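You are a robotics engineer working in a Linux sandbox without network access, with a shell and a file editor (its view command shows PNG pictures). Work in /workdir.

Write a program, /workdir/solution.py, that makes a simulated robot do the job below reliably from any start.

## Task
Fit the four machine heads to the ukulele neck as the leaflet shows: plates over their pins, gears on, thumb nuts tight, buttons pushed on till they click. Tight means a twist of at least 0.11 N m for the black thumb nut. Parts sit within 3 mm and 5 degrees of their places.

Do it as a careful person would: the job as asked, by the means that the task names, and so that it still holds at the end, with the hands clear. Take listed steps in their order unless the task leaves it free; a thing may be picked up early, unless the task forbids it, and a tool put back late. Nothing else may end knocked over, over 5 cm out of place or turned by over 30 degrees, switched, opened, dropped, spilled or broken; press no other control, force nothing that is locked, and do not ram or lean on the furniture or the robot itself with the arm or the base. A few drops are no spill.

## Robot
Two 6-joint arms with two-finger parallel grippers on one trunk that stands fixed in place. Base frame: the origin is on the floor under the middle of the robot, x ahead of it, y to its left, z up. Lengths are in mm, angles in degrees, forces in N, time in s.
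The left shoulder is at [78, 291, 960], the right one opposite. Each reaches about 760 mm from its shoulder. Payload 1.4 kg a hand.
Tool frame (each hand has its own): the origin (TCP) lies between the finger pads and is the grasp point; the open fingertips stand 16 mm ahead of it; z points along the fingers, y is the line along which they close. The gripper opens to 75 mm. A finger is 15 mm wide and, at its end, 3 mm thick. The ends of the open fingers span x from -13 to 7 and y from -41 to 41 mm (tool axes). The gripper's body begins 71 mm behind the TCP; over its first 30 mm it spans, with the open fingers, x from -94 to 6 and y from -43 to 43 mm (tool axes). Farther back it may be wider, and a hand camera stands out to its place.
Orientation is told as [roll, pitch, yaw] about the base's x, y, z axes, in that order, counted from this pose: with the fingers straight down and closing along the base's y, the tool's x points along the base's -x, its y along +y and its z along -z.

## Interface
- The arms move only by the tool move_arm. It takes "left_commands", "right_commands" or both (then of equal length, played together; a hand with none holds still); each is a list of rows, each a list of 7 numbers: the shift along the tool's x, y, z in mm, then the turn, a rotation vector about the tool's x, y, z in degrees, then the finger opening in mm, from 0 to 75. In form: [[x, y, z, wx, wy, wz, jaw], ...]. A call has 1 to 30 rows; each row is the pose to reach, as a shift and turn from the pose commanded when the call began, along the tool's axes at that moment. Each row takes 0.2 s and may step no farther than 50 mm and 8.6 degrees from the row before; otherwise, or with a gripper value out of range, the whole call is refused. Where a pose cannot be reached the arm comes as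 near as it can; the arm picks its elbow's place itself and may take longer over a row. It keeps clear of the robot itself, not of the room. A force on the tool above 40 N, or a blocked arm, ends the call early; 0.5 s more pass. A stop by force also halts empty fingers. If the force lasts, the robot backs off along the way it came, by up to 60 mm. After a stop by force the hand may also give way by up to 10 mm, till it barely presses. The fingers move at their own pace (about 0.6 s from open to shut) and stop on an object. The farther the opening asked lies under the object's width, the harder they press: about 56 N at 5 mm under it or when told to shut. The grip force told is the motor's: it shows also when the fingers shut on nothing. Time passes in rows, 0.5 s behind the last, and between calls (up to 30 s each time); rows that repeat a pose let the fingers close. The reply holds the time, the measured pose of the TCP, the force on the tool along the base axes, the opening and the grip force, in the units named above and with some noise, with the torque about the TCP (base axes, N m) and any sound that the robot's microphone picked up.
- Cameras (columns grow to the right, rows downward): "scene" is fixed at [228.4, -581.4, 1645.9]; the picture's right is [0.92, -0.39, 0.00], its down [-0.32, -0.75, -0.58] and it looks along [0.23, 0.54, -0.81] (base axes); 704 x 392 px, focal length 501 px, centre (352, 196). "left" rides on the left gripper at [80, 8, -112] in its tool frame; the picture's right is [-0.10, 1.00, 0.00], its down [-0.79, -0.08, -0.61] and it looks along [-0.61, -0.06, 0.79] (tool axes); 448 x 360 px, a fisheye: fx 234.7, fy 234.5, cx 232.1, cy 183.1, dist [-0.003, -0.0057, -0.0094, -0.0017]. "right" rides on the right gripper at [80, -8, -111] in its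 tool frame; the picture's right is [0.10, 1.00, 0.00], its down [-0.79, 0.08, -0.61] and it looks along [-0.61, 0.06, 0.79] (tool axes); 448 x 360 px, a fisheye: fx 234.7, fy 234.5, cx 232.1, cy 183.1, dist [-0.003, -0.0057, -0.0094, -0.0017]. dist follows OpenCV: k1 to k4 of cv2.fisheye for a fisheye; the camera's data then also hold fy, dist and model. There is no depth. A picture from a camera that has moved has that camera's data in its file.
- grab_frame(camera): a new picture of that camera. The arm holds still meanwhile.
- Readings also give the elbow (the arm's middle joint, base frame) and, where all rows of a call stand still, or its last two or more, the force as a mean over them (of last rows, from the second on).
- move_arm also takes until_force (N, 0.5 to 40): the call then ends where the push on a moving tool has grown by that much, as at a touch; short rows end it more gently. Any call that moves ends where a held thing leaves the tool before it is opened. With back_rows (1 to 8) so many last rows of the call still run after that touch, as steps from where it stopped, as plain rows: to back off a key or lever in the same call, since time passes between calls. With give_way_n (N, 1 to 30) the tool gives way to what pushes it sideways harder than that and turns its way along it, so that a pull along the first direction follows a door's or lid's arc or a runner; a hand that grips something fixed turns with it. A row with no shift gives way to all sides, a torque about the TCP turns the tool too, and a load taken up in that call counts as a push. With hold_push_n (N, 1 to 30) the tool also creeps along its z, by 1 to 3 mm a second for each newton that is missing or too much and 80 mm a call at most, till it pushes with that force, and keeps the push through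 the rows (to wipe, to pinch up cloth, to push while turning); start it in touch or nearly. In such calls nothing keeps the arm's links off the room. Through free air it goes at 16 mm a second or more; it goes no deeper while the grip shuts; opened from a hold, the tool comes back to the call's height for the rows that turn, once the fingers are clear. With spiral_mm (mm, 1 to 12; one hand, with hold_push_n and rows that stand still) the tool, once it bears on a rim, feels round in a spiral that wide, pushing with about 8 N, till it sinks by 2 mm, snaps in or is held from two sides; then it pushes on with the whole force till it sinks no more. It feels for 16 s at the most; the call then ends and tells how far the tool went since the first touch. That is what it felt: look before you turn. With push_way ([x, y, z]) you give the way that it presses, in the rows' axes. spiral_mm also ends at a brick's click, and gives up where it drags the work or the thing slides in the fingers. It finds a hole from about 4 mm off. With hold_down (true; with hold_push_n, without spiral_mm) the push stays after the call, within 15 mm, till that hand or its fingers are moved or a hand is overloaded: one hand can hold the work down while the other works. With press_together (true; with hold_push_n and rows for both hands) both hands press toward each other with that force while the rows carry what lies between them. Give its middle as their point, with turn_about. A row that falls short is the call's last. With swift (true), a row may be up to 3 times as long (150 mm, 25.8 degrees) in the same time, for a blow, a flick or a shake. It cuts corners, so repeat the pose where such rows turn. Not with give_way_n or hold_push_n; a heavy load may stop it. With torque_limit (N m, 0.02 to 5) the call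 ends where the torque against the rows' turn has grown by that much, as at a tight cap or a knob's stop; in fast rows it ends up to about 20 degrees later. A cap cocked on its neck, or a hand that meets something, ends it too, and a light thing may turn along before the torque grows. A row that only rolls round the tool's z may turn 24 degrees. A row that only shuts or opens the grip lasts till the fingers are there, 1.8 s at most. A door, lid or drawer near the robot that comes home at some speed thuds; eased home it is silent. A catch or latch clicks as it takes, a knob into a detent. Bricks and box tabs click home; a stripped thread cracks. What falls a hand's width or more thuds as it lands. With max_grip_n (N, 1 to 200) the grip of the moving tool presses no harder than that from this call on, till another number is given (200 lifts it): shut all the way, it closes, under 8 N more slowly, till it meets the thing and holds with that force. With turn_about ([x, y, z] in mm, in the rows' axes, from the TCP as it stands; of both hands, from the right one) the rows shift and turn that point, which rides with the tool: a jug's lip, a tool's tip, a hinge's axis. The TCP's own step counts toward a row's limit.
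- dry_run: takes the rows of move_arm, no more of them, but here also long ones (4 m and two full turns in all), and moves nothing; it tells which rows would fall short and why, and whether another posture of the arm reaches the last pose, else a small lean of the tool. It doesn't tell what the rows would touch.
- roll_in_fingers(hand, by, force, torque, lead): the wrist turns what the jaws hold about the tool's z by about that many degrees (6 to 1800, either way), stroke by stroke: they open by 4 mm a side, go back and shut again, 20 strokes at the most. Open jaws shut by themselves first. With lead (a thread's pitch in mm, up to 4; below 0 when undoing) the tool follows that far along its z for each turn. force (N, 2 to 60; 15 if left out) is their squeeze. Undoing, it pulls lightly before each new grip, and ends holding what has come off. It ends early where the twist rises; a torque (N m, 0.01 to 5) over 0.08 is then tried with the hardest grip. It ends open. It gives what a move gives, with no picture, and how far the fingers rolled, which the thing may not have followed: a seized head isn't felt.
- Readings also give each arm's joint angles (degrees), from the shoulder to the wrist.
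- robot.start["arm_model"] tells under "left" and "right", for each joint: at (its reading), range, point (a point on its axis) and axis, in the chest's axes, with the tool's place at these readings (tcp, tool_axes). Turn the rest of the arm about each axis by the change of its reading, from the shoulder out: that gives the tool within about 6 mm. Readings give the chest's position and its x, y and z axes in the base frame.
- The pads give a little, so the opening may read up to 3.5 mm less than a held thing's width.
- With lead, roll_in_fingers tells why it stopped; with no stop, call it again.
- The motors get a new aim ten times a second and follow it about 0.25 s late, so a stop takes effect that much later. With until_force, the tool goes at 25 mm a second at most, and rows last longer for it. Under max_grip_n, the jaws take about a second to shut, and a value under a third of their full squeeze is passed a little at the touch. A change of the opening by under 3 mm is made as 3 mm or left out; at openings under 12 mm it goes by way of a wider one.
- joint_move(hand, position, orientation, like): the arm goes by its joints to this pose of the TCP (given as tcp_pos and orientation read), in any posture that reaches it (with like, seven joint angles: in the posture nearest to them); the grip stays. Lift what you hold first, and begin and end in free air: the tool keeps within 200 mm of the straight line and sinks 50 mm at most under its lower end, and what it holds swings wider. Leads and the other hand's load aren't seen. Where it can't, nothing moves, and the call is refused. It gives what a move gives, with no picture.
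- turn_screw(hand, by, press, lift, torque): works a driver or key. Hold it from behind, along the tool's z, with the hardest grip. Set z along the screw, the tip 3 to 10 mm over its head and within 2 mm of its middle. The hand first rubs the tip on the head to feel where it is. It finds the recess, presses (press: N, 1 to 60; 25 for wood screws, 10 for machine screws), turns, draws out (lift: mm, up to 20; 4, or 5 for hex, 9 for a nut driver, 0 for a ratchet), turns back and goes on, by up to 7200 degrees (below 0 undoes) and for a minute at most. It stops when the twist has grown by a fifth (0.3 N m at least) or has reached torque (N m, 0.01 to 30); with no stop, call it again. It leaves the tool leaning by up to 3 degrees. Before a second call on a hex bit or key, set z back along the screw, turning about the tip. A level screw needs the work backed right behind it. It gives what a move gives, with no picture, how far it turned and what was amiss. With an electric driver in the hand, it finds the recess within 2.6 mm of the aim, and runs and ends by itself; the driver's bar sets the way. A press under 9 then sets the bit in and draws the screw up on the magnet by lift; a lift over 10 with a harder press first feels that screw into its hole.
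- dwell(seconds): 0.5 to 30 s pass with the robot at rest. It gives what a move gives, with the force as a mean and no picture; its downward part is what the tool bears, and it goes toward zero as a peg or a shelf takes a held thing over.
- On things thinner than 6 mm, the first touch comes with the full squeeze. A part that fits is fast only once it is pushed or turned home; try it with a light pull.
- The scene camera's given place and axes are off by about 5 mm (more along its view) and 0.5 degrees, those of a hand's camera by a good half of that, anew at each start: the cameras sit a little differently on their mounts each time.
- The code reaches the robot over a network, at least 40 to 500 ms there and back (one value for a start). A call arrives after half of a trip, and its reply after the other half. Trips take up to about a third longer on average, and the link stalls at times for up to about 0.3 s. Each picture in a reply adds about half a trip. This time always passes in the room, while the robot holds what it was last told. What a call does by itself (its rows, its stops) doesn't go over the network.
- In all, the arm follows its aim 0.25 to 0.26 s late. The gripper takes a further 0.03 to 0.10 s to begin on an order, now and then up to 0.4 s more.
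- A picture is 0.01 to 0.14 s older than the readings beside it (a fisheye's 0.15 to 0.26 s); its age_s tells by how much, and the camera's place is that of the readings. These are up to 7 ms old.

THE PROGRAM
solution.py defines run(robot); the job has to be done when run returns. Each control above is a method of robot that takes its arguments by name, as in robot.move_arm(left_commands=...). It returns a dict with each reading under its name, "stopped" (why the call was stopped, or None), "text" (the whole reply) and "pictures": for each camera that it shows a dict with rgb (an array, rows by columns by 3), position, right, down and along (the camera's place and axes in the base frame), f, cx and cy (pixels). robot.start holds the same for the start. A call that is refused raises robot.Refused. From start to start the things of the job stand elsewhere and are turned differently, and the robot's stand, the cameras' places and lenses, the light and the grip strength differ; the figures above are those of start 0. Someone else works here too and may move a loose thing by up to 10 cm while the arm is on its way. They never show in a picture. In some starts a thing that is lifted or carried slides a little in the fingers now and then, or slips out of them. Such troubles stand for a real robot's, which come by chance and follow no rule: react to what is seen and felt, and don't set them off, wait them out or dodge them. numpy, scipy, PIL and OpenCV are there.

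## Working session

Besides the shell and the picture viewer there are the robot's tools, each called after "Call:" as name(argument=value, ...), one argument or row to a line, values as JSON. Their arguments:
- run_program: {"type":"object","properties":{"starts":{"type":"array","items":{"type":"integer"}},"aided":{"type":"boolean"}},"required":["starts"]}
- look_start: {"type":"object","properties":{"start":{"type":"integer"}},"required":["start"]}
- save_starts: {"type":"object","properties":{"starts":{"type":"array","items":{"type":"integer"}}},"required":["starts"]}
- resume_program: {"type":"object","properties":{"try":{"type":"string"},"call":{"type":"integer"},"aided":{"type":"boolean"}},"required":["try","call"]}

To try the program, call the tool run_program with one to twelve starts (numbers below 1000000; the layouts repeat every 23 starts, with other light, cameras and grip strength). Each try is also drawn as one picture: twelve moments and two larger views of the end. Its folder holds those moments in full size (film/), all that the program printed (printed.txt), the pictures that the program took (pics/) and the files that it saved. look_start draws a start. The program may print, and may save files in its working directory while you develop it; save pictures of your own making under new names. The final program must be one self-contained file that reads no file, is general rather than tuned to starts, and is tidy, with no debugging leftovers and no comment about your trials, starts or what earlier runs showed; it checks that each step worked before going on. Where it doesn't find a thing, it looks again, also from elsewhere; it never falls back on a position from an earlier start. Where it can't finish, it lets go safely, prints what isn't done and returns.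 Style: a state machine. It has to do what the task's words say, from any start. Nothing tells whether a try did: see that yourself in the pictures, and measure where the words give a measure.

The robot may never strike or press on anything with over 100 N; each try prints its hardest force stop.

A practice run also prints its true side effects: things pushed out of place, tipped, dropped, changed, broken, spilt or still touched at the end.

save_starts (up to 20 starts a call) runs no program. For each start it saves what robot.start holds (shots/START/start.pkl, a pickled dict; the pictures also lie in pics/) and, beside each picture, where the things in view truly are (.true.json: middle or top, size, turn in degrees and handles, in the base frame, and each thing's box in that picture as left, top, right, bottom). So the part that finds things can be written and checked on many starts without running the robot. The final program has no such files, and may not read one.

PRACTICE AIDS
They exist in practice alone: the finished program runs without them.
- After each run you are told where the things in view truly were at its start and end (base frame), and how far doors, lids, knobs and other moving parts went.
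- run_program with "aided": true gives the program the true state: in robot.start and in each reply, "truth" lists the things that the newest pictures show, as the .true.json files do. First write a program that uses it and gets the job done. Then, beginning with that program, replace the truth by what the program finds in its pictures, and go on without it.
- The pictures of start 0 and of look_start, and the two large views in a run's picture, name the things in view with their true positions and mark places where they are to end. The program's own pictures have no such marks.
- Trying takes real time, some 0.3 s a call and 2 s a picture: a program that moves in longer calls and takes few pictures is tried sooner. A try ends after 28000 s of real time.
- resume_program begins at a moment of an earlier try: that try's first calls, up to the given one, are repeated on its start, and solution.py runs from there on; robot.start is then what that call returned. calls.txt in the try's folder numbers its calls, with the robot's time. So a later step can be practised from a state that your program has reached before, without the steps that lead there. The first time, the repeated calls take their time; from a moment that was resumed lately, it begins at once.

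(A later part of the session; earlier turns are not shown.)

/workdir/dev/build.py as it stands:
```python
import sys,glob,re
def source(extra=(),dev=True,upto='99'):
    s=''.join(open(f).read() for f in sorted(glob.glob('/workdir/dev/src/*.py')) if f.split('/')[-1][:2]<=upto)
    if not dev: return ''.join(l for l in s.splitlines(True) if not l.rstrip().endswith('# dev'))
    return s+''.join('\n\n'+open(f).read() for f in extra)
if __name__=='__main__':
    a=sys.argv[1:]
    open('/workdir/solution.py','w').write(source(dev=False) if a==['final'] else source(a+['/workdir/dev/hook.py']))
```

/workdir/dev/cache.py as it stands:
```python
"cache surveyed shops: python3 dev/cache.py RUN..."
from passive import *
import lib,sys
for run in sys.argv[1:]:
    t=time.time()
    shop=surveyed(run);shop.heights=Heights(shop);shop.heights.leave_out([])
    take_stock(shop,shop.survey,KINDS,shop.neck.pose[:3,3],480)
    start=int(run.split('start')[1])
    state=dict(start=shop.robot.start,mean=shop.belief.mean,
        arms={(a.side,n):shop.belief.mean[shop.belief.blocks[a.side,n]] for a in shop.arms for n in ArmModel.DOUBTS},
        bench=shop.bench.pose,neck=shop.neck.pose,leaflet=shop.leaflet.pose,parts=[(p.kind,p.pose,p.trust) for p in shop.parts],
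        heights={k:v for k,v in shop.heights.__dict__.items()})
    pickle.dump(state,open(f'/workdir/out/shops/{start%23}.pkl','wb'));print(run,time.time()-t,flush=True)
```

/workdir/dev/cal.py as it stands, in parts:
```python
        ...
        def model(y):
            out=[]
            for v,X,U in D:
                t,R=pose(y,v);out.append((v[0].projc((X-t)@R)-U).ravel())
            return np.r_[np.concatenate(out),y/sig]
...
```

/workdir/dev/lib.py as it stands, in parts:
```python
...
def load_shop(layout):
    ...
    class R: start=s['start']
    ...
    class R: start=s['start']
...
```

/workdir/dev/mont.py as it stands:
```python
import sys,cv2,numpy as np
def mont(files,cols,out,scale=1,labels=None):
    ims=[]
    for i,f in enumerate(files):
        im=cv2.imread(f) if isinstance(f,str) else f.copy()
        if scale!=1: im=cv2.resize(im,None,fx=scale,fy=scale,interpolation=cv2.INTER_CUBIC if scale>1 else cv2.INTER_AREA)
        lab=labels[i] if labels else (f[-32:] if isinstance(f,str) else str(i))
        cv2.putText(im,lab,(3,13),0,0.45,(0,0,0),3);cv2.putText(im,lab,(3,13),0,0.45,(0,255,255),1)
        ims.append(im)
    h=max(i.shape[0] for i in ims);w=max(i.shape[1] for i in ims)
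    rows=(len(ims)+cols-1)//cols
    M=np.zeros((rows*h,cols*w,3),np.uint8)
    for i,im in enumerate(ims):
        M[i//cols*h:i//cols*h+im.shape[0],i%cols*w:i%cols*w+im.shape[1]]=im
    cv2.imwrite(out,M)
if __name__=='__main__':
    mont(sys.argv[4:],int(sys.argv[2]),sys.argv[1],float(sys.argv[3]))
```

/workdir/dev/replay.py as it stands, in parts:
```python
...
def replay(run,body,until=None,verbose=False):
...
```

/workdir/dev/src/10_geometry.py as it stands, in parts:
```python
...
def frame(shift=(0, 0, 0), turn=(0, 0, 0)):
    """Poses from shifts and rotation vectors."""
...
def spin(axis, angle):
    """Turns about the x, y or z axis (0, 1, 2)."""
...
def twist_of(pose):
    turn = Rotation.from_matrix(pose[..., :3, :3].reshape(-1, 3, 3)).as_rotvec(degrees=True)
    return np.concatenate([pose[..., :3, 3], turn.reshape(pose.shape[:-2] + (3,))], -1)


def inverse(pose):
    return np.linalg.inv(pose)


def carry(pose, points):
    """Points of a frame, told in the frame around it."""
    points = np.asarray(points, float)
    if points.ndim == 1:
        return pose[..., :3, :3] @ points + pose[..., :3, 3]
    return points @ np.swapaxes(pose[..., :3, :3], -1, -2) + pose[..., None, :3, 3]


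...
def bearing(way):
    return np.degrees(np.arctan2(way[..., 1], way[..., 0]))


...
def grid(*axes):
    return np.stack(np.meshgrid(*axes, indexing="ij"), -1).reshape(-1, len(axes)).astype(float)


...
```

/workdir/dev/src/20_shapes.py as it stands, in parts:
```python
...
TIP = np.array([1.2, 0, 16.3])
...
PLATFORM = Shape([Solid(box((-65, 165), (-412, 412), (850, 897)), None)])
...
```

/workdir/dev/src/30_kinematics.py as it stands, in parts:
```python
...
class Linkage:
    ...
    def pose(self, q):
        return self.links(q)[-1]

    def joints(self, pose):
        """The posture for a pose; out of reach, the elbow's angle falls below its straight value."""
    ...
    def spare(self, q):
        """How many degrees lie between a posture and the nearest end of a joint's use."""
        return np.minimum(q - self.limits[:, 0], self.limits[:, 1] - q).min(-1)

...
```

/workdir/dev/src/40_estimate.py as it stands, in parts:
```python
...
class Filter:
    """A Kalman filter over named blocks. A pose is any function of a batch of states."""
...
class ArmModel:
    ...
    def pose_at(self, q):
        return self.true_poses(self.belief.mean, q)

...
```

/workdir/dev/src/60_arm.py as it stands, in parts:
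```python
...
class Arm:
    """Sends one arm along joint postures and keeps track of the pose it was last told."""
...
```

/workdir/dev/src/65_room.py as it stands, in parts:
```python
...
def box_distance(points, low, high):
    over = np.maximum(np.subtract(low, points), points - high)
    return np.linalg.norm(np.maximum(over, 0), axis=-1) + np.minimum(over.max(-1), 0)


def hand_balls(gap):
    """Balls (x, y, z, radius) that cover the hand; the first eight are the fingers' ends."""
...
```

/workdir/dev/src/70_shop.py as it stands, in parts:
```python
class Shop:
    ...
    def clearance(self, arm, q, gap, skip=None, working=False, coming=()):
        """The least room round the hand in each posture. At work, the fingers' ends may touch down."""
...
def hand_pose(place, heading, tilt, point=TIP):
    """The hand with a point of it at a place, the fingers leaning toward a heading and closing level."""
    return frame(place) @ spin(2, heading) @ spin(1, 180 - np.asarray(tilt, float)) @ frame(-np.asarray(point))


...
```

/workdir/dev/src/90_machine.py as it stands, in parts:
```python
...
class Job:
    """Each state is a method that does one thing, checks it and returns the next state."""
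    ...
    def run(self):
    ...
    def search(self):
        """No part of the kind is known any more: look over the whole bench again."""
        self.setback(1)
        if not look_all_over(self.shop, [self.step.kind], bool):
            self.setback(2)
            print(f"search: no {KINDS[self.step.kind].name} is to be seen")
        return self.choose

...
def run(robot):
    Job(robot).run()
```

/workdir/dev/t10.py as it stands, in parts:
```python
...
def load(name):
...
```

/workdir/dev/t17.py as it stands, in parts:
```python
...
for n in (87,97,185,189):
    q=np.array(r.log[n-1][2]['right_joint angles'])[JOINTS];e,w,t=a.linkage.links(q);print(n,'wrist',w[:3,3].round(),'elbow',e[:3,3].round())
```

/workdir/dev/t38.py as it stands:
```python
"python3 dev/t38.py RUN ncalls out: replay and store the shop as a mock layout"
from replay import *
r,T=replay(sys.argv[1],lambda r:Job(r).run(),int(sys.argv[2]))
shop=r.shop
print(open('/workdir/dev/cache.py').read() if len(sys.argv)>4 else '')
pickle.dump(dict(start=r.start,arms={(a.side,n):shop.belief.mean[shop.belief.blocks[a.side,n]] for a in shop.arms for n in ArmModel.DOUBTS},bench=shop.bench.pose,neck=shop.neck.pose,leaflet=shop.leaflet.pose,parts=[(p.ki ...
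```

View /workdir/runs/041_start221/film.png

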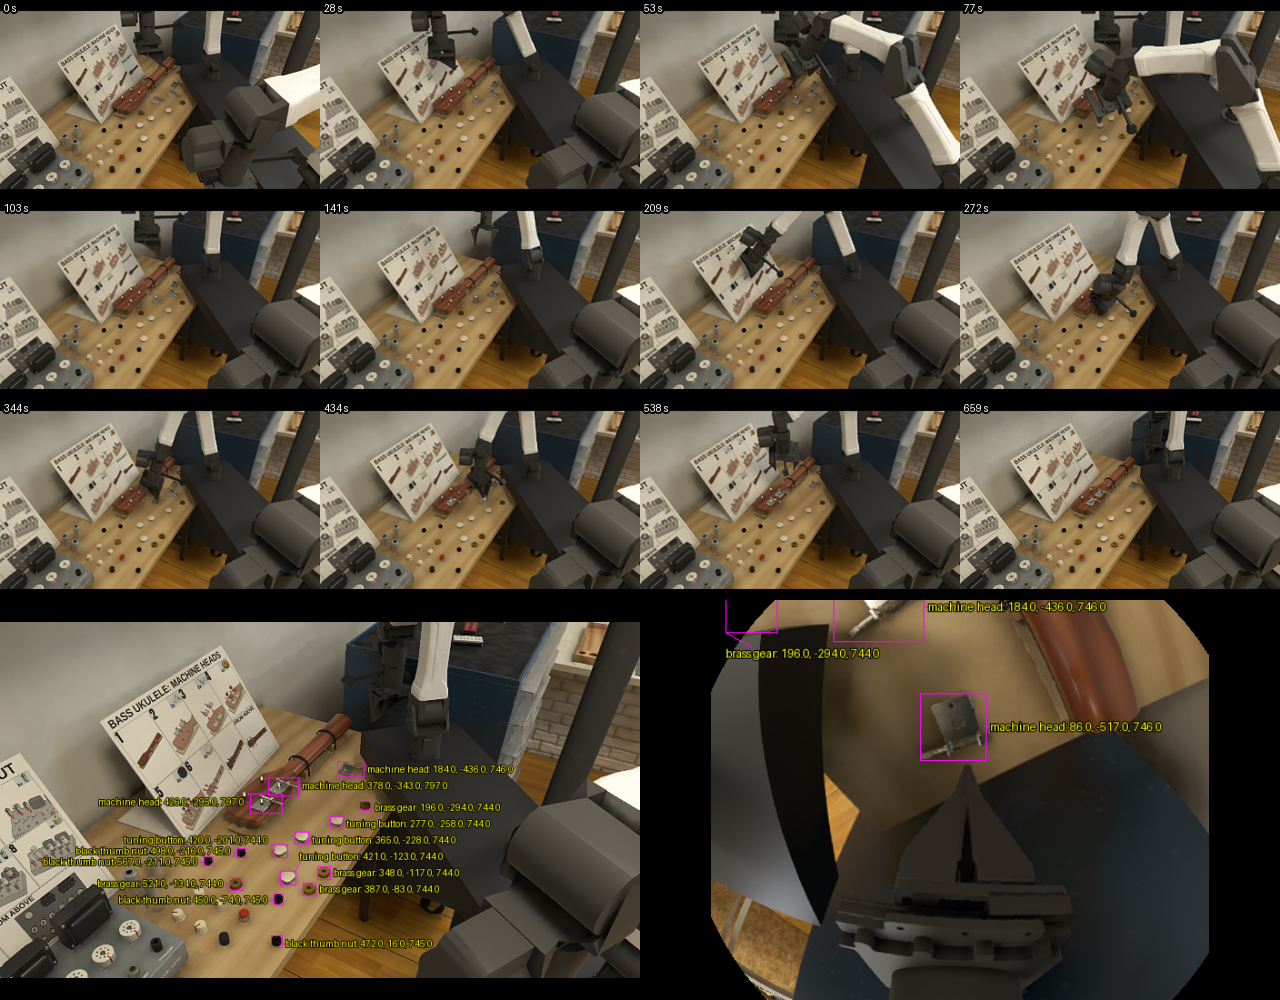

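```bash
cd /workdir && cat > dev/t44.py <<'E'
from replay import *
_send=Arm.send;SH=[]
def send(s,p,*a,**k):
    n=s.robot.n;aim=s.aim;out=_send(s,p,*a,**k)
    if out:
        shop=SH[0];p=np.array(p);print('call',s.robot.n,out[:70]);print('  read q',s.model.q,'raw',s.reply[s.side+'_joint angles'],'F',s.force,'tip',carry(s.pose,TIP),'z',s.pose[:3,2],'x',s.pose[:3,0])
        print('  first',p[0],'last',p[-1],len(p),'spare',s.linkage.spare(p).min())
        print('  room now',shop.clearance(s,s.model.q,s.gap,working=True),shop.clearance(s,s.model.q,s.gap),'along',shop.clearance(s,p[::max(len(p)//8,1)],s.gap,working=True).round())
        print('  ',{k:v for k,v in s.reply.items() if 'reach' in k or 'short' in k})
        K[s.robot.n]=(s.model.q,p)
    return out
K={}
Arm.send=send
def go(r):
    j=Job(r);SH.append(j.shop);j.run()
r,T=replay(sys.argv[1],go)
pickle.dump(K,open('/tmp/K.pkl','wb'))
print(SH[0].arms[1].linkage.limits.T,SH[0].arms[1].linkage.foot)
E
(SOL=041_start221 python3 dev/t38.py 041_start221 64 114; python3 dev/map.py 114 200 -450 250 14 200 -450 250) & SOL=041_start221 python3 dev/t44.py 041_start221 | grep -v "^[a-z_]*: " | cut -c1-260; wait; python3 - <<'E'
import pickle
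s,log=pickle.load(open('/workdir/runs/041_start221/log.pkl','rb'))
for n in (160,162,182,194): print(n,[l for l in log[n-1][2]['text'].split('\n') if 'reach' in l or 'allow' in l or 'limit' in l])
print(s['arm_model']['right']['range'])
E
```

```text
replay: end 64

call 92 stopped in row 11 (right hand): the arm was blocked; the commanded pos
  read q [-88.23   6.45 142.96  27.73  90.76  93.14] raw [-88.2, 6.5, 0.0, 143.0, 27.7, 90.8, 93.1] F [-0.5  0.  -0.3] tip [ 108.82 -542.09  789.47] z [ 0.   -0.03 -1.  ] x [ 0.99 -0.11  0.01]
  first [ 42.62  18.76 129.86  -0.89 115.41  30.65] last [-88.21   9.59 143.04  24.49  90.44  93.49] 49 spare 23.32746884101863
  room now 23.181397160058722 23.181397160058722 along [34. 47. 84. 81. 54. 43. 43. 20. 20.]
   {}
call 93 stopped in row 3 (right hand): the arm was blocked; the commanded pose
  read q [-88.18   4.21 140.71  32.43  90.85  93.28] raw [-88.2, 4.2, 0.0, 140.7, 32.5, 90.8, 93.2] F [0.  0.  0.6] tip [ 108.64 -544.37  804.69] z [-0.   -0.03 -1.  ] x [ 0.99 -0.11  0.  ]
  first [-88.49   3.42 138.83  34.88  90.75  92.88] last [ -27.73    6.43  130.17   38.81  105.61 -107.89] 67 spare 3.0811513639593073
  room now 6.0 6.0 along [ 3. 60. 55. 40. 45. 85. 96. 47. 47.]
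   {}
call 160 right hand out of reach, approached as far as the arm can
  read q [-58.29  23.55 137.2   32.58  92.95  59.67] raw [-58.3, 23.5, 0.0, 137.2, 32.7, 93.0, 59.6] F [-1.  -1.4  4. ] tip [ 182.59 -439.81  747.16] z [-0.15  0.19 -0.97] x [0.54 0.84 0.08]
  first [-58.76  24.21 137.4   31.21  92.55  59.15] last [-42.11  23.13 139.35  30.1   88.71  75.22] 15 spare 35.63450054528556
  room now -7.517813763999062 -7.517813763999062 along [-4. -4. -3. -3. -1. -1. -0.  3.  8. 10. 13. 13. 13. 13. 13.]
   {'right hand out of reach, approached as far as the arm can': "row 3 (row 3: the arm would meet the robot's body; short by 6.0 mm and 0.0 degrees)"}
call 162 right hand out of reach, approached as far as the arm can
  read q [-58.    23.29 137.28  33.11  92.32  59.72] raw [-58.0, 23.3, 0.0, 137.2, 33.2, 92.3, 59.7] F [-0.4 -0.6 -0.3] tip [ 184.11 -436.61  748.93] z [-0.15  0.2  -0.97] x [0.54 0.84 0.09]
  first [-58.81  23.45 136.19  34.55  92.23  58.44] last [-58.23  19.57 136.64  37.48  92.72  59.56] 13 spare 37.20773350729678
  room now -7.485687332813427 -7.485687332813427 along [-5. -0.  5.  9.  9.  9.  9.  9.  9.  9.  9.  9.  9.]
   {'right hand out of reach, approached as far as the arm can': "row 2 (row 2: the arm would meet the robot's body; short by 3.0 mm and 2.0 degrees)"}
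call 164 right hand out of reach, approached as far as the arm can
  read q [-58.15  20.43 136.17  37.37  91.75  58.92] raw [-58.2, 20.4, 0.0, 136.2, 37.3, 91.8, 58.9] F [-0.3 -0.2 -0.6] tip [ 185.07 -436.43  764.82] z [-0.14  0.21 -0.97] x [0.53 0.84 0.1 ]
  first [-58.54  23.27 136.18  35.21  91.63  58.47] last [-58.06  19.55 136.35  38.57  92.21  59.58] 13 spare 37.31510156034875
  room now 6.672728550196165 6.672728550196165 along [-4.  1.  5. 10. 10. 10. 10. 10. 10. 10. 10. 10. 10.]
   {'right hand out of reach, approached as far as the arm can': "row 4 (row 4: the arm would meet the robot's body; short by 3.0 mm and 2.0 degrees)"}
call 182 right hand out of reach, approached as far as the arm can
  read q [-86.8   11.6  149.55   6.23  98.01  58.52] raw [-86.8, 11.6, 0.0, 149.6, 6.2, 98.0, 58.5] F [ 1.1 -1.1  3.8] tip [  88.57 -538.71  747.36] z [-0.11 -0.2  -0.97] x [ 0.86  0.47 -0.2 ]
  first [-82.25  14.37 147.4    9.53 100.44  62.68] last [-93.37   9.58 153.78   5.96  98.42  51.71] 11 spare 21.219381350283527
  room now -7.542299530965739 -7.542299530965739 along [-2. -2. -2. -2. -3. -3. -3.  1.  4.  6.  4.]
   {'right hand out of reach, approached as far as the arm can': "row 7 (row 7: the arm would meet the robot's body; short by 6.0 mm and 0.0 degrees)"}
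call 194 right hand out of reach, approached as far as the arm can
  read q [-36.22   4.25 128.55  60.02  88.51 -82.57] raw [-36.2, 4.2, 0.0, 128.6, 60.0, 88.6, -82.6] F [-0.3 -0.8  0.6] tip [ 191.26 -446.21  854.27] z [-0.16  0.18 -0.97] x [-0.75 -0.67  0.  ]
  first [-50.59  14.44 107.47  57.4   91.    49.77] last [-35.67   8.17 133.94  51.04  88.41 -82.55] 40 spare 12.13526312844607
  room now 31.831705948904293 31.831705948904293 along [63. 78. 54. 51. 41. 35. 18. 20.]
   {'right hand out of reach, approached as far as the arm can': "row 30 (row 30: the arm would meet the robot's body; short by 34.0 mm and 0.0 degrees)"}
call 204 stopped in row 16 (right hand): the arm was blocked (forearm on someth
  read q [-93.86   2.16 136.72  39.26  91.45  74.2 ] raw [-93.9, 2.2, 0.0, 136.7, 39.3, 91.4, 74.1] F [0.8 0.5 0.8] tip [  84.22 -533.14  821.73] z [-0.01 -0.01 -1.  ] x [ 0.99  0.13 -0.01]
  first [-27.15  11.16 114.41  58.14 105.45 -75.89] last [-93.24  10.22 140.8   29.78  91.41  74.88] 55 spare 17.71365606347773
  room now 10.0 10.0 along [80. 83. 68. 28. 24. 38. 43. 19. 15. 16.]
   {}
Not done: machine head plate 3, machine head plate 4, brass gear 1, brass gear 2, brass gear 3, brass gear 4, thumb nut 1, thumb nut 2, thumb nut 3, thumb nut 4, tuning button 1, tuning button 2, tuning button 3, tuning button 4
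[[-148.    -88.     21.74  -88.      2.   -118.  ]
 [ 173.    118.    175.     88.    178.    118.  ]] [  60. -300.  960.]
160 ["right hand out of reach, approached as far as the arm can: row 3 (row 3: the arm would meet the robot's body; short by 6.0 mm and 0.0 degrees)", "right joints allow a turn about the tool's z of: [0.0, -190.0]"]
162 ["right hand out of reach, approached as far as the arm can: row 2 (row 2: the arm would meet the robot's body; short by 3.0 mm and 2.0 degrees)", "right joints allow a turn about the tool's z of: [0.0, -190.0]"]
182 ["right hand out of reach, approached as far as the arm can: row 7 (row 7: the arm would meet the robot's body; short by 6.0 mm and 0.0 degrees)", "right joints allow a turn about the tool's z of: [60.0, 0.0]"]
194 ["right hand out of reach, approached as far as the arm can: row 30 (row 30: the arm would meet the robot's body; short by 34.0 mm and 0.0 degrees)", "right joints allow a turn about the tool's z of: [220.0, -30.0]"]
[[-148.0, 173.0], [-88.0, 118.0], [0.0, 0.0], [2.0, 175.0], [-88.0, 88.0], [2.0, 178.0], [-118.0, 118.0]]
```

View /workdir/out/m.png

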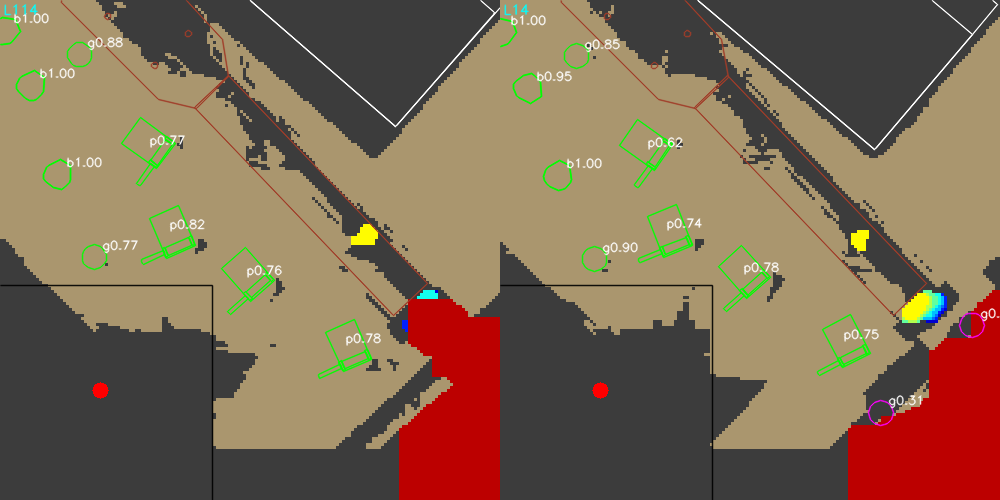

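```bash
cd /workdir && cat > dev/x_probe.py <<'E'
def run(robot):
    arm=Arm(robot,Filter(),'right');rng=np.random.default_rng(1);L=arm.linkage;out=[];t0=_time.time()
    def room(P):
        b=hand_balls(0);return (box_distance(carry(P,b[:,:3]),PLATFORM.corners.min(0),PLATFORM.corners.max(0))-b[:,3]).min(-1)
    n=60000
    place=np.c_[rng.uniform(20,330,n),rng.uniform(-600,-250,n),rng.choice([745,745,770,800,850],n)]
    P=frame(place)@spin(2,bearing(place-L.foot))@spin(1,180-rng.uniform(-35,35,n))@spin(0,rng.uniform(-20,20,n))@spin(2,rng.uniform(-110,110,n))@frame(-TIP)
    r=room(P);P=P[(r>0)&(r<55)&(L.spare(L.joints(P))>4)][:420]
    for k,p in enumerate(P):
        tw=twist_of(inverse(arm.aim)@p)
        try: rep=robot.dry_run(right_commands=[[*tw.tolist(),0.0]]);txt=rep['text']
        except robot.Refused as e: txt='refused '+str(e)
        out.append((p,txt))
        if k<3: print(txt[:400])
    _pickle.dump((robot.start['arm_model'],out),open('probe.pkl','wb'))
E
python3 dev/build.py dev/x_probe.py
```

```text
(no output)
```

Call:
run_program(
  starts=[14],
  aided=true,
)

```text
start 14: the program ran to its end; ended at 137 s after 420 calls; force stops 0; side effects: none; picture: runs/042_start14/film.png
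truly, at the start (base frame, mm): machine head middle [300.0, -339.0, 746.0], turned -124.0 degrees; brass gear middle [397.0, -275.0, 744.0], turned -161.0 degrees; machine head middle [218.0, -360.0, 746.0], turned -155.0 degrees; brass gear middle [521.0, -134.0, 744.0], turned -135.0 degrees; machine head middle [175.0, -438.0, 746.0], turned -135.0 degrees; brass gear middle [348.0, -117.0, 744.0], turned -73.0 degrees; machine head middle [111.0, -538.0, 746.0], turned -154.0 degrees; brass gear middle [196.0, -294.0, 744.0], turned -133.0 degrees; black thumb nut middle [567.0, -211.0, 745.0], turned 21.0 degrees; tuning button middle [421.0, -123.0, 744.0], turned -145.0 degrees; black thumb nut middle [450.0, -74.0, 745.0], turned 66.0 degrees; tuning button middle [420.0, -201.0, 744.0], turned -157.0 degrees; black thumb nut middle [498.0, -216.0, 745.0], turned 177.0 degrees; tuning button middle [365.0, -228.0, 744.0], turned -124.0 degrees; black thumb nut middle [472.0, 16.0, 745.0], turned -28.0 degrees; tuning button middle [277.0, -258.0, 744.0], turned -115.0 degrees
truly, at the end (base frame, mm): machine head middle [300.0, -339.0, 746.0], turned -124.0 degrees; brass gear middle [397.0, -275.0, 744.0], turned -161.0 degrees; machine head middle [218.0, -360.0, 746.0], turned -155.0 degrees; brass gear middle [521.0, -134.0, 744.0], turned -135.0 degrees; machine head middle [175.0, -438.0, 746.0], turned -135.0 degrees; brass gear middle [348.0, -117.0, 744.0], turned -73.0 degrees; machine head middle [111.0, -538.0, 746.0], turned -154.0 degrees; brass gear middle [196.0, -294.0, 744.0], turned -133.0 degrees; black thumb nut middle [567.0, -211.0, 745.0], turned 21.0 degrees; tuning button middle [421.0, -123.0, 744.0], turned -145.0 degrees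; black thumb nut middle [450.0, -74.0, 745.0], turned 66.0 degrees; tuning button middle [420.0, -201.0, 744.0], turned -157.0 degrees; black thumb nut middle [498.0, -216.0, 745.0], turned 177.0 degrees; tuning button middle [365.0, -228.0, 744.0], turned -124.0 degrees; black thumb nut middle [472.0, 16.0, 745.0], turned -28.0 degrees; tuning button middle [277.0, -258.0, 744.0], turned -115.0 degrees
every row is in reach
every row is in reach
every row is in reach
cpu 1
```

```bash
cd /workdir && cat > dev/t45.py <<'E'
from lib import *
import re,collections
_,out=pickle.load(open('runs/042_start14/probe.pkl','rb'))
print(collections.Counter(re.sub(r'[\d.]+','N',t)[:150] for p,t in out).most_common(8))
shop=load_shop(114);L=shop.arms[1].linkage;b=hand_balls(0)
rows=[]
for p,t in out:
    m=re.search(r"short by ([\d.]+) mm",t);short=float(m.group(1)) if m and 'body' in t else 0
    d=box_distance(carry(p,b[:,:3]),PLATFORM.corners.min(0),PLATFORM.corners.max(0))-b[:,3];q=L.joints(p)
    rows.append((d.min(),d.argmin(),short,'refused' in t,*q,*carry(p,TIP),*b[d.argmin()]))
rows=np.array(rows);rows=rows[rows[:,3]==0]
for lo in range(0,55,5):
    s=rows[(rows[:,0]>=lo)&(rows[:,0]<lo+5)];print(lo,len(s),(s[:,2]>0).sum())
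bad=rows[rows[:,2]>0];print(bad[np.argsort(-bad[:,0])][:32].round(0)[:,[0,2,4,5,6,7,8,9,10,11,12,13,14,15,16]].astype(int))
K=pickle.load(open('/tmp/K.pkl','rb'))
for n,row in ((160,2),(162,1),(164,3),(182,6),(194,29)):
    q=K[n][1][row];p=L.pose(q);d=box_distance(carry(p,b[:,:3]),PLATFORM.corners.min(0),PLATFORM.corners.max(0))-b[:,3]
    dt=box_distance(carry(shop.arms[1].model.pose_at(q),b[:,:3]),PLATFORM.corners.min(0),PLATFORM.corners.max(0))-b[:,3]
    print(n,q.round(),d.min().round(),b[d.argmin()],'true',dt.min().round())
E
python3 dev/t45.py
```

```text
[('every row is in reach', 306), ("right hand would fall short: row N (row N: the arm would meet the robot's body; short by N mm and N degrees; no clear posture reaches the last pose fr", 88), ("right hand would fall short: row N (row N: the arm would meet the robot's body; short by N mm and N degrees; another posture of the arm reaches the la", 16), ('right hand would fall short: row N (row N: joint N at its end (N is at the shoulder); short by N mm and N degrees; no clear posture reaches the last p', 7), ('right hand would fall short: row N (row N: joint N at its end (N is at the shoulder); short by N mm and N degrees; another posture of the arm reaches ', 3)]
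0 31 12
5 30 14
10 48 22
15 38 16
20 42 11
25 41 7
30 40 6
35 36 6
40 42 3
45 40 5
50 32 2
[[  51   59  -52   45  116   53   94  -35  132 -455  745  -10   30  -86   17]
 [  50  155  -81   18  142   20   92  -58   51 -516  745   86    0 -119   24]
 [  49   97  -84   19  137   41   88   73  129 -472  770  -10  -30  -86   17]
 [  49  112  -70   38  118   53  100  -15   82 -485  770   86    0 -119   24]
 [  48    6  -93    3  134   58   81   61  117 -464  850    6   -2   15    2]
 [  45   20  -56   31  117   61   94   48  182 -443  800    4  -10  -21    2]
 [  45   92  -71   29  128   50   88   63  158 -442  770    4  -17  -41    2]
 [  44   64  -98   17  161  -31   84   53   71 -589  745   86    0 -119   24]
 [  41   17  -81   -4  137   53   92  -33   54 -462  850    4   17  -41    2]
 [  40  115  -69   29  132   48  107  110  107 -461  745  -10  -30  -86   17]
 [  40  106  -95   12  143   38   96   85   70 -475  770  -10  -30  -86   17]
 [  39   40  -30   39  126   48   97   43  188 -365  745  -10  -30  -86   17]
 [  38  125  -81   27  139   32   79   72  161 -455  745  -10  -30  -86   17]
 [  37  124  -76   39  126   48   87   56  142 -433  745   86    0 -119   24]
 [  36   12  -62   22  133   40   83   76  213 -446  770  -10  -30  -86   17]
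 [  35  146  -86   26  132   32   83  -41   67 -507  745   86    0 -119   24]
 [  32   79  -99   14  138   46   80   50  102 -452  800  -10  -30  -86   17]
 [  32   81  -49   27  129   44   98  -47  131 -471  770  -10   30  -86   17]
 [  32   77 -100   16  155  -21   67  -18   70 -582  745   86    0 -119   24]
 [  31   18  -88   -7  139   62   76  -89   65 -446  850   -3   10  -42   10]
 [  31    7  -72   -6  153   23   91  -82   82 -521  800  -78   30  -86   17]
 [  30  143  -72   22  143   29   94  -54   62 -464  745  -10   30  -86   17]
 [  28   32  -55    6  148   18   86  -56  165 -496  770  -10   30  -86   17]
 [  28   41  -31   12  158  -19  108   25  265 -471  745   86    0 -119   24]
 [  28   31  -59    4  151   13   95   74  204 -491  770  -10  -30  -86   17]
 [  28   67  -88   26  128   58   79  -45   66 -431  800   86    0 -119   24]
 [  26   47  -33   32  126   53   93  -65  164 -428  770  -10   30  -86   17]
 [  26  166 -118    5  150   26   68   71   70 -512  800  -78  -30  -86   17]
 [  26   46  -91   17  145   -4  102   14   29 -583  745   86    0 -119   24]
 [  25   82  -73    8  140   40   93  -25   81 -467  800   86    0 -119   24]
 [  24   92  -65   15  139   38   94   74  165 -451  770  -10  -30  -86   17]
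 [  24   48  -84  -20  149   34   72   -8  132 -480  850   86    0 -119   24]]
160 [-56.  24. 138.  31.  92.  61.] 19.0 [-10. -30. -86.  17.] true 21.0
162 [-58.  21. 138.  34.  94.  61.] 20.0 [-10. -30. -86.  17.] true 22.0
164 [-58.  19. 137.  38.  93.  61.] 18.0 [-10. -30. -86.  17.] true 20.0
182 [-89.  11. 151.   7.  99.  56.] 16.0 [  86.    0. -119.   24.] true 24.0
194 [-36.   8. 134.  51.  88. -83.] 27.0 [-10.  30. -86.  17.] true 27.0
```

```bash
cd /workdir && cat > dev/t46.py <<'E'
from lib import *
import re,collections
_,out=pickle.load(open('runs/042_start14/probe.pkl','rb'))
for t,c in collections.Counter(re.sub(r'[\d.]+','N',t)[100:] for p,t in out if 'body' in t).most_common(6): print(c,t)
shop=load_shop(114);L=shop.arms[1].linkage;b=hand_balls(0)
lo,hi=PLATFORM.corners.min(0),PLATFORM.corners.max(0)
P=np.array([p for p,t in out]);ok=np.array(['every row' in t for p,t in out]);bad=np.array(['body' in t and 'no clear' in t for p,t in out])
# largest ball at each tool point that all reachable poses allow
G=grid(np.arange(-100,101,10),np.arange(-60,61,10),np.arange(-260,11,10))
D=box_distance(carry(P,G),lo,hi);R=D[ok].min(0)
cover=D[bad]<R-0.01;print(ok.sum(),bad.sum(),'coverable',cover.any(1).sum())
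left=np.ones(bad.sum(),bool)
for _ in range(8):
    k=(cover[left]&(R>5)).sum(0).argmax();print(G[k],R[k].round(1),(cover[left,k]).sum());left&=~cover[:,k]
print('own balls: least margin in reachable poses');d=box_distance(carry(P,b[:,:3]),lo,hi)-b[:,3]
print(np.c_[b,d[ok].min(0)][-12:].round(0))
q=L.joints(P[bad][left]);print(np.c_[q,carry(P[bad][left],TIP),d[bad][left].min(1)].round().astype(int)[:25])
E
python3 dev/t46.py
```

```text
32 degrees; no clear posture reaches the last pose from here)
20 degrees; no clear posture reaches the last pose from here; it does with the tool turned by [N, N, -N] degrees about the base axes)
16 degrees; another posture of the arm reaches the last pose)
15 degrees; no clear posture reaches the last pose from here; it does with the tool turned by [N, N, N] degrees about the base axes)
8 degrees; no clear posture reaches the last pose from here; it does with the tool turned by [-N, N, -N] degrees about the base axes)
6 degrees; no clear posture reaches the last pose from here; it does with the tool turned by [-N, N, N] degrees about the base axes)
306 88 coverable 78
[  10.  -60. -100.] 10.6 16
[ 10. -10. -40.] 26.0 11
[ -20.   60. -110.] 14.2 10
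[-20.  20. -30.] 29.2 8
[ -60.  -40. -130.] 34.7 4
[  60.    0. -170.] 13.0 4
[ 10.  50. -60.] 6.6 3
[-100.   30. -120.] 49.7 2
own balls: least margin in reachable poses
[[ -72.   -7.  -44.    4.   39.]
 [ -72.    7.  -44.    4.   33.]
 [ -10.  -30.  -86.   17.   12.]
 [ -10.   30.  -86.   17.    8.]
 [ -44.  -30.  -86.   17.   14.]
 [ -44.   30.  -86.   17.    4.]
 [ -78.  -30.  -86.   17.   22.]
 [ -78.   30.  -86.   17.   11.]
 [ -44.    0. -125.   34.    9.]
 [ -44.    0. -170.   40.    4.]
 [  30.    0. -140.   12.    8.]
 [  86.    0. -119.   24.    0.]]
[[ -69   29  132   48  107  110  107 -461  745   40]
 [ -51   40  124   50   93   53  171 -394  745   20]
 [ -84  -20  149   34   72   -8  132 -480  850   24]
 [ -83   16  151   -7  103  -31   28 -563  745   11]
 [ -52   45  116   53   94  -35  132 -455  745   51]
 [ -93   13  148   11  106   43   27 -518  745   11]
 [ -56   31  117   61   94   48  182 -443  800   45]
 [ -81   27  139   32   79   72  161 -455  745   38]
 [ -72   22  143   29   94  -54   62 -464  745   30]
 [ -93    3  134   58   81   61  117 -464  850   48]
 [ -95   12  143   38   96   85   70 -475  770   40]
 [ -65   23  135   42   94   21  123 -428  770    1]
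 [ -81   -4  137   53   92  -33   54 -462  850   41]
 [ -88   26  128   58   79  -45   66 -431  800   28]
 [ -99   14  138   46   80   50  102 -452  800   32]
 [ -35   24  129   58  104   58  171 -387  800   19]
 [ -36   36  129   48   82  -60  163 -393  745   19]
 [  -3  -34  158   31  106   -3  233 -362  850   11]
 [ -91   23  122   69   88   15   76 -431  850   15]
 [ -69   25  144  -16   64   21  258 -551  745   14]
 [   5   31  137   43   99   68  174 -277  745   12]
 [-100   16  155  -21   67  -18   70 -582  745   32]
 [ -71   29  128   50   88   63  158 -442  770   45]
 [ -80   18  156  -22  109  -35   20 -572  745   11]
 [ -73    8  140   40   93  -25   81 -467  800   25]]
```

```bash
cd /workdir && cat > dev/x_probe.py <<'E'
def run(robot):
    arm=Arm(robot,Filter(),'right');L=arm.linkage;out=[]
    for z in (700,730,745,760,775,790,805,820,840,860,880):
      for heading in range(-180,1,15):
        ys=np.arange(-580,-417,6)
        P=[hand_pose((230,-450,1020),-70,0),hand_pose((60,-580,1000),heading,0)]+[hand_pose((60,y,z),heading,0) for y in ys]
        tw=twist_of(inverse(arm.aim)@np.array(P[:30]))
        try: txt=robot.dry_run(right_commands=np.c_[tw,np.zeros(len(tw))].tolist())['text']
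        except robot.Refused as e: txt='refused '+str(e)
        out.append((z,heading,txt))
    print(out[20])
    _pickle.dump(out,open('probe.pkl','wb'))
E
python3 dev/build.py dev/x_probe.py
```

```text
(no output)
```

Call:
run_program(
  starts=[14],
  aided=true,
)

```text
start 14: the program ran to its end; ended at 47 s after 143 calls; force stops 0; side effects: none; picture: runs/043_start14/film.png
truly, at the start (base frame, mm): machine head middle [300.0, -339.0, 746.0], turned -124.0 degrees; brass gear middle [397.0, -275.0, 744.0], turned -161.0 degrees; machine head middle [218.0, -360.0, 746.0], turned -155.0 degrees; brass gear middle [521.0, -134.0, 744.0], turned -135.0 degrees; machine head middle [175.0, -438.0, 746.0], turned -135.0 degrees; brass gear middle [348.0, -117.0, 744.0], turned -73.0 degrees; machine head middle [111.0, -538.0, 746.0], turned -154.0 degrees; brass gear middle [196.0, -294.0, 744.0], turned -133.0 degrees; black thumb nut middle [567.0, -211.0, 745.0], turned 21.0 degrees; tuning button middle [421.0, -123.0, 744.0], turned -145.0 degrees; black thumb nut middle [450.0, -74.0, 745.0], turned 66.0 degrees; tuning button middle [420.0, -201.0, 744.0], turned -157.0 degrees; black thumb nut middle [498.0, -216.0, 745.0], turned 177.0 degrees; tuning button middle [365.0, -228.0, 744.0], turned -124.0 degrees; black thumb nut middle [472.0, 16.0, 745.0], turned -28.0 degrees; tuning button middle [277.0, -258.0, 744.0], turned -115.0 degrees
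truly, at the end (base frame, mm): machine head middle [300.0, -339.0, 746.0], turned -124.0 degrees; brass gear middle [397.0, -275.0, 744.0], turned -161.0 degrees; machine head middle [218.0, -360.0, 746.0], turned -155.0 degrees; brass gear middle [521.0, -134.0, 744.0], turned -135.0 degrees; machine head middle [175.0, -438.0, 746.0], turned -135.0 degrees; brass gear middle [348.0, -117.0, 744.0], turned -73.0 degrees; machine head middle [111.0, -538.0, 746.0], turned -154.0 degrees; brass gear middle [196.0, -294.0, 744.0], turned -133.0 degrees; black thumb nut middle [567.0, -211.0, 745.0], turned 21.0 degrees; tuning button middle [421.0, -123.0, 744.0], turned -145.0 degrees; black thumb nut middle [450.0, -74.0, 745.0], turned 66.0 degrees; tuning button middle [420.0, -201.0, 744.0], turned -157.0 degrees; black thumb nut middle [498.0, -216.0, 745.0], turned 177.0 degrees; tuning button middle [365.0, -228.0, 744.0], turned -124.0 degrees; black thumb nut middle [472.0, 16.0, 745.0], turned -28.0 degrees; tuning button middle [277.0, -258.0, 744.0], turned -115.0 degrees
(730, -75, "right hand would fall short: row 14, 15, 16, 17, 18, 19, 20, 21, 22, 23, 24, 25, 26, 27, 28, 29, 30 (row 14: the arm would meet the robot's body; short by 8.0 mm and 0.0 degrees; no clear posture reaches the last pose from here)")
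cpu 0
```

```bash
cd /workdir && cat > dev/t47.py <<'E'
from lib import *
import re
out=pickle.load(open('runs/043_start14/probe.pkl','rb'));b=hand_balls(0);lo,hi=PLATFORM.corners.min(0),PLATFORM.corners.max(0)
T={}
for z,h,t in out:
    m=re.search(r'short: rows? (\d+)',t);n=int(m.group(1)) if m else 31
    y=-580+6*(n-3)
    p=hand_pose((60,y,z),h,0);d=box_distance(carry(p,b[:,:3]),lo,hi)-b[:,3]
    T.setdefault(z,[]).append(f'{-412-y:4d}/{d.min():3.0f}' if 3<n<31 else f'   r{n:<4d}')
print('    ',*[f'{h:8d}' for h in range(-180,1,15)])
for z in T: print(z,' ',*T[z])
E
python3 dev/t47.py
```

```text
         -180     -165     -150     -135     -120     -105      -90      -75      -60      -45      -30      -15        0
700      r2      60/ 17   84/ 20  102/ 21  108/ 14  114/ 11  114/  9  114/ 11  102/  8   84/  4   66/  4   48/  6   60/ 20
730      r2      78/ 32   78/ 12   90/  6  102/  5  108/  2  108/ -1  102/ -4   96/ -1   78/ -6   72/  6   78/ 32   78/ 34
745      r2      78/ 32   72/  6   66/-18   66/-31   78/-28   78/-31   72/-34   54/-41   66/-18   72/  6   78/ 32   78/ 31
760      r2      78/ 32   72/  6   60/-24   48/-26   66/-26   72/-26   60/-26   54/-26   66/-18   72/  6   78/ 32   78/ 31
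775      r2      78/ 34   72/  8   60/-11   48/-11   42/-11   42/-11   36/-11   54/-11   66/ -9   72/  8   78/ 34   78/ 31
790      r2      78/ 35   72/ 17   60/  4   48/  4   42/  4   42/  4   36/  4   48/  4   60/  4   72/ 17   78/ 35   78/ 31
805      r2      72/ 30   66/ 25   60/ 19   48/ 19   48/ 19   48/ 19   36/ 19   48/ 19   60/ 19   66/ 25   72/ 30   72/ 26
820      r2      66/ 30   60/ 30   54/ 31   42/ 28   48/ 34   48/ 34   36/ 26   42/ 28   54/ 31   60/ 30   66/ 30   66/ 27
840      r2      60/ 40   54/ 36   48/ 32   42/ 29   42/ 32   48/ 42   36/ 26   42/ 29   48/ 32   54/ 36   60/ 40   60/ 37
860      r2      36/ 22   30/ 18   18/  7   18/  8   42/ 34   42/ 36   30/ 22    6/ -3   18/  7   30/ 18   36/ 22   30/ 17
880      r2      24/ 17   18/ 11    6/ -1    6/ -1   30/ 24   36/ 30   24/ 18    r31      6/ -1   18/ 11   24/ 17   24/ 18
```

```bash
cd /workdir && sed -i "s/L=arm.linkage;out=\[\]/L=arm.linkage;out=[];arm.set_jaw(0,0,0,0,0)/" dev/x_probe.py && python3 dev/build.py dev/x_probe.py && sed -i 's/043_start14/044_start14/' dev/t47.py
```

```text
(no output)
```

Call:
run_program(
  starts=[14],
  aided=true,
)

```text
start 14: the program ran to its end; ended at 48 s after 144 calls; force stops 0; side effects: none; picture: runs/044_start14/film.png
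truly, at the start (base frame, mm): machine head middle [300.0, -339.0, 746.0], turned -124.0 degrees; brass gear middle [397.0, -275.0, 744.0], turned -161.0 degrees; machine head middle [218.0, -360.0, 746.0], turned -155.0 degrees; brass gear middle [521.0, -134.0, 744.0], turned -135.0 degrees; machine head middle [175.0, -438.0, 746.0], turned -135.0 degrees; brass gear middle [348.0, -117.0, 744.0], turned -73.0 degrees; machine head middle [111.0, -538.0, 746.0], turned -154.0 degrees; brass gear middle [196.0, -294.0, 744.0], turned -133.0 degrees; black thumb nut middle [567.0, -211.0, 745.0], turned 21.0 degrees; tuning button middle [421.0, -123.0, 744.0], turned -145.0 degrees; black thumb nut middle [450.0, -74.0, 745.0], turned 66.0 degrees; tuning button middle [420.0, -201.0, 744.0], turned -157.0 degrees; black thumb nut middle [498.0, -216.0, 745.0], turned 177.0 degrees; tuning button middle [365.0, -228.0, 744.0], turned -124.0 degrees; black thumb nut middle [472.0, 16.0, 745.0], turned -28.0 degrees; tuning button middle [277.0, -258.0, 744.0], turned -115.0 degrees
truly, at the end (base frame, mm): machine head middle [300.0, -339.0, 746.0], turned -124.0 degrees; brass gear middle [397.0, -275.0, 744.0], turned -161.0 degrees; machine head middle [218.0, -360.0, 746.0], turned -155.0 degrees; brass gear middle [521.0, -134.0, 744.0], turned -135.0 degrees; machine head middle [175.0, -438.0, 746.0], turned -135.0 degrees; brass gear middle [348.0, -117.0, 744.0], turned -73.0 degrees; machine head middle [111.0, -538.0, 746.0], turned -154.0 degrees; brass gear middle [196.0, -294.0, 744.0], turned -133.0 degrees; black thumb nut middle [567.0, -211.0, 745.0], turned 21.0 degrees; tuning button middle [421.0, -123.0, 744.0], turned -145.0 degrees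; black thumb nut middle [450.0, -74.0, 745.0], turned 66.0 degrees; tuning button middle [420.0, -201.0, 744.0], turned -157.0 degrees; black thumb nut middle [498.0, -216.0, 745.0], turned 177.0 degrees; tuning button middle [365.0, -228.0, 744.0], turned -124.0 degrees; black thumb nut middle [472.0, 16.0, 745.0], turned -28.0 degrees; tuning button middle [277.0, -258.0, 744.0], turned -115.0 degrees
(730, -75, "right hand would fall short: row 14, 15, 16, 17, 18, 19, 20, 21, 22, 23, 24, 25, 26, 27, 28, 29, 30 (row 14: the arm would meet the robot's body; short by 8.0 mm and 0.0 degrees; no clear posture reaches the last pose from here)")
cpu 1
```

```bash
cd /workdir && python3 dev/t47.py; ls runs/041_start221/film | head -20; python3 - <<'E'
import cv2
im=cv2.imread('/workdir/runs/041_start221/film/'+sorted(__import__('os').listdir('/workdir/runs/041_start221/film'))[3]);print(im.shape)
import os
fs=sorted(os.listdir('/workdir/runs/041_start221/film'))
import numpy as np
ims=[cv2.imread('/workdir/runs/041_start221/film/'+fs[k]) for k in (3,6,7,11)]
ims=[cv2.resize(i[0:260,180:560],None,fx=2,fy=2,interpolation=cv2.INTER_CUBIC) for i in ims]
ims=[(255*(i/255.)**0.6).astype(np.uint8) for i in ims]
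cv2.imwrite('/workdir/out/m.png',np.vstack([np.hstack(ims[:2]),np.hstack(ims[2:])]))
E
```

```text
         -180     -165     -150     -135     -120     -105      -90      -75      -60      -45      -30      -15        0
700      r2      60/ 17   84/ 20  102/ 21  108/ 14  114/ 11  114/  9  114/ 11  102/  8   84/  4   66/  4   48/  6   60/ 20
730      r2      60/ 14   78/ 12   90/  6  102/  5  108/  2  108/ -1  102/ -4   96/ -1   78/ -6   60/ -6   54/  8   60/ 18
745      r2      54/  8   54/-12   42/-41   66/-31   78/-28   78/-31   72/-34   36/-41   42/-41   48/-18   54/  8   60/ 13
760      r2      60/ 14   54/-12   48/-26   48/-26   66/-26   72/-26   60/-26   36/-26   42/-26   48/-18   54/  8   60/ 13
775      r2      36/ -7   36/-11   36/-11   30/-11   42/-11   42/-11   30/-11   36/-11   42/-11   48/-10   54/ 11   54/  7
790      r2      36/ -7   36/ -1   36/  4   30/  4   42/  4   42/  4   24/  4   30/  4   36/  4   36/ -1   36/ -7   36/-11
805      r2      30/ -6   30/ -3   30/  3   30/ 10   48/ 19   48/ 19   36/ 19   30/ 10   30/  3   30/ -3   30/ -6   30/ -7
820      r2      24/  2   30/ 10   24/  8   36/ 23   48/ 34   48/ 34   36/ 26   24/ 11   24/  8   30/ 10   24/  2   24/  0
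840      r2      24/  5   18/ -0   24/  8   24/ 11   42/ 32   48/ 42   36/ 26   24/ 11   24/  8   24/  6   24/  5   18/ -2
860      r2       r31      r31      r31     18/  8   42/ 34   42/ 36   30/ 22    r31      r31      r31      r31      r31  
880      r2       r31      r31      r31      6/ -1   30/ 24   36/ 30   24/ 18    r31      r31      r31      r31      r31  
00_0s.png
01_28s.png
02_53s.png
03_77s.png
04_103s.png
05_141s.png
06_209s.png
07_272s.png
08_344s.png
09_434s.png
10_538s.png
11_659s.png
(400, 640, 3)
```

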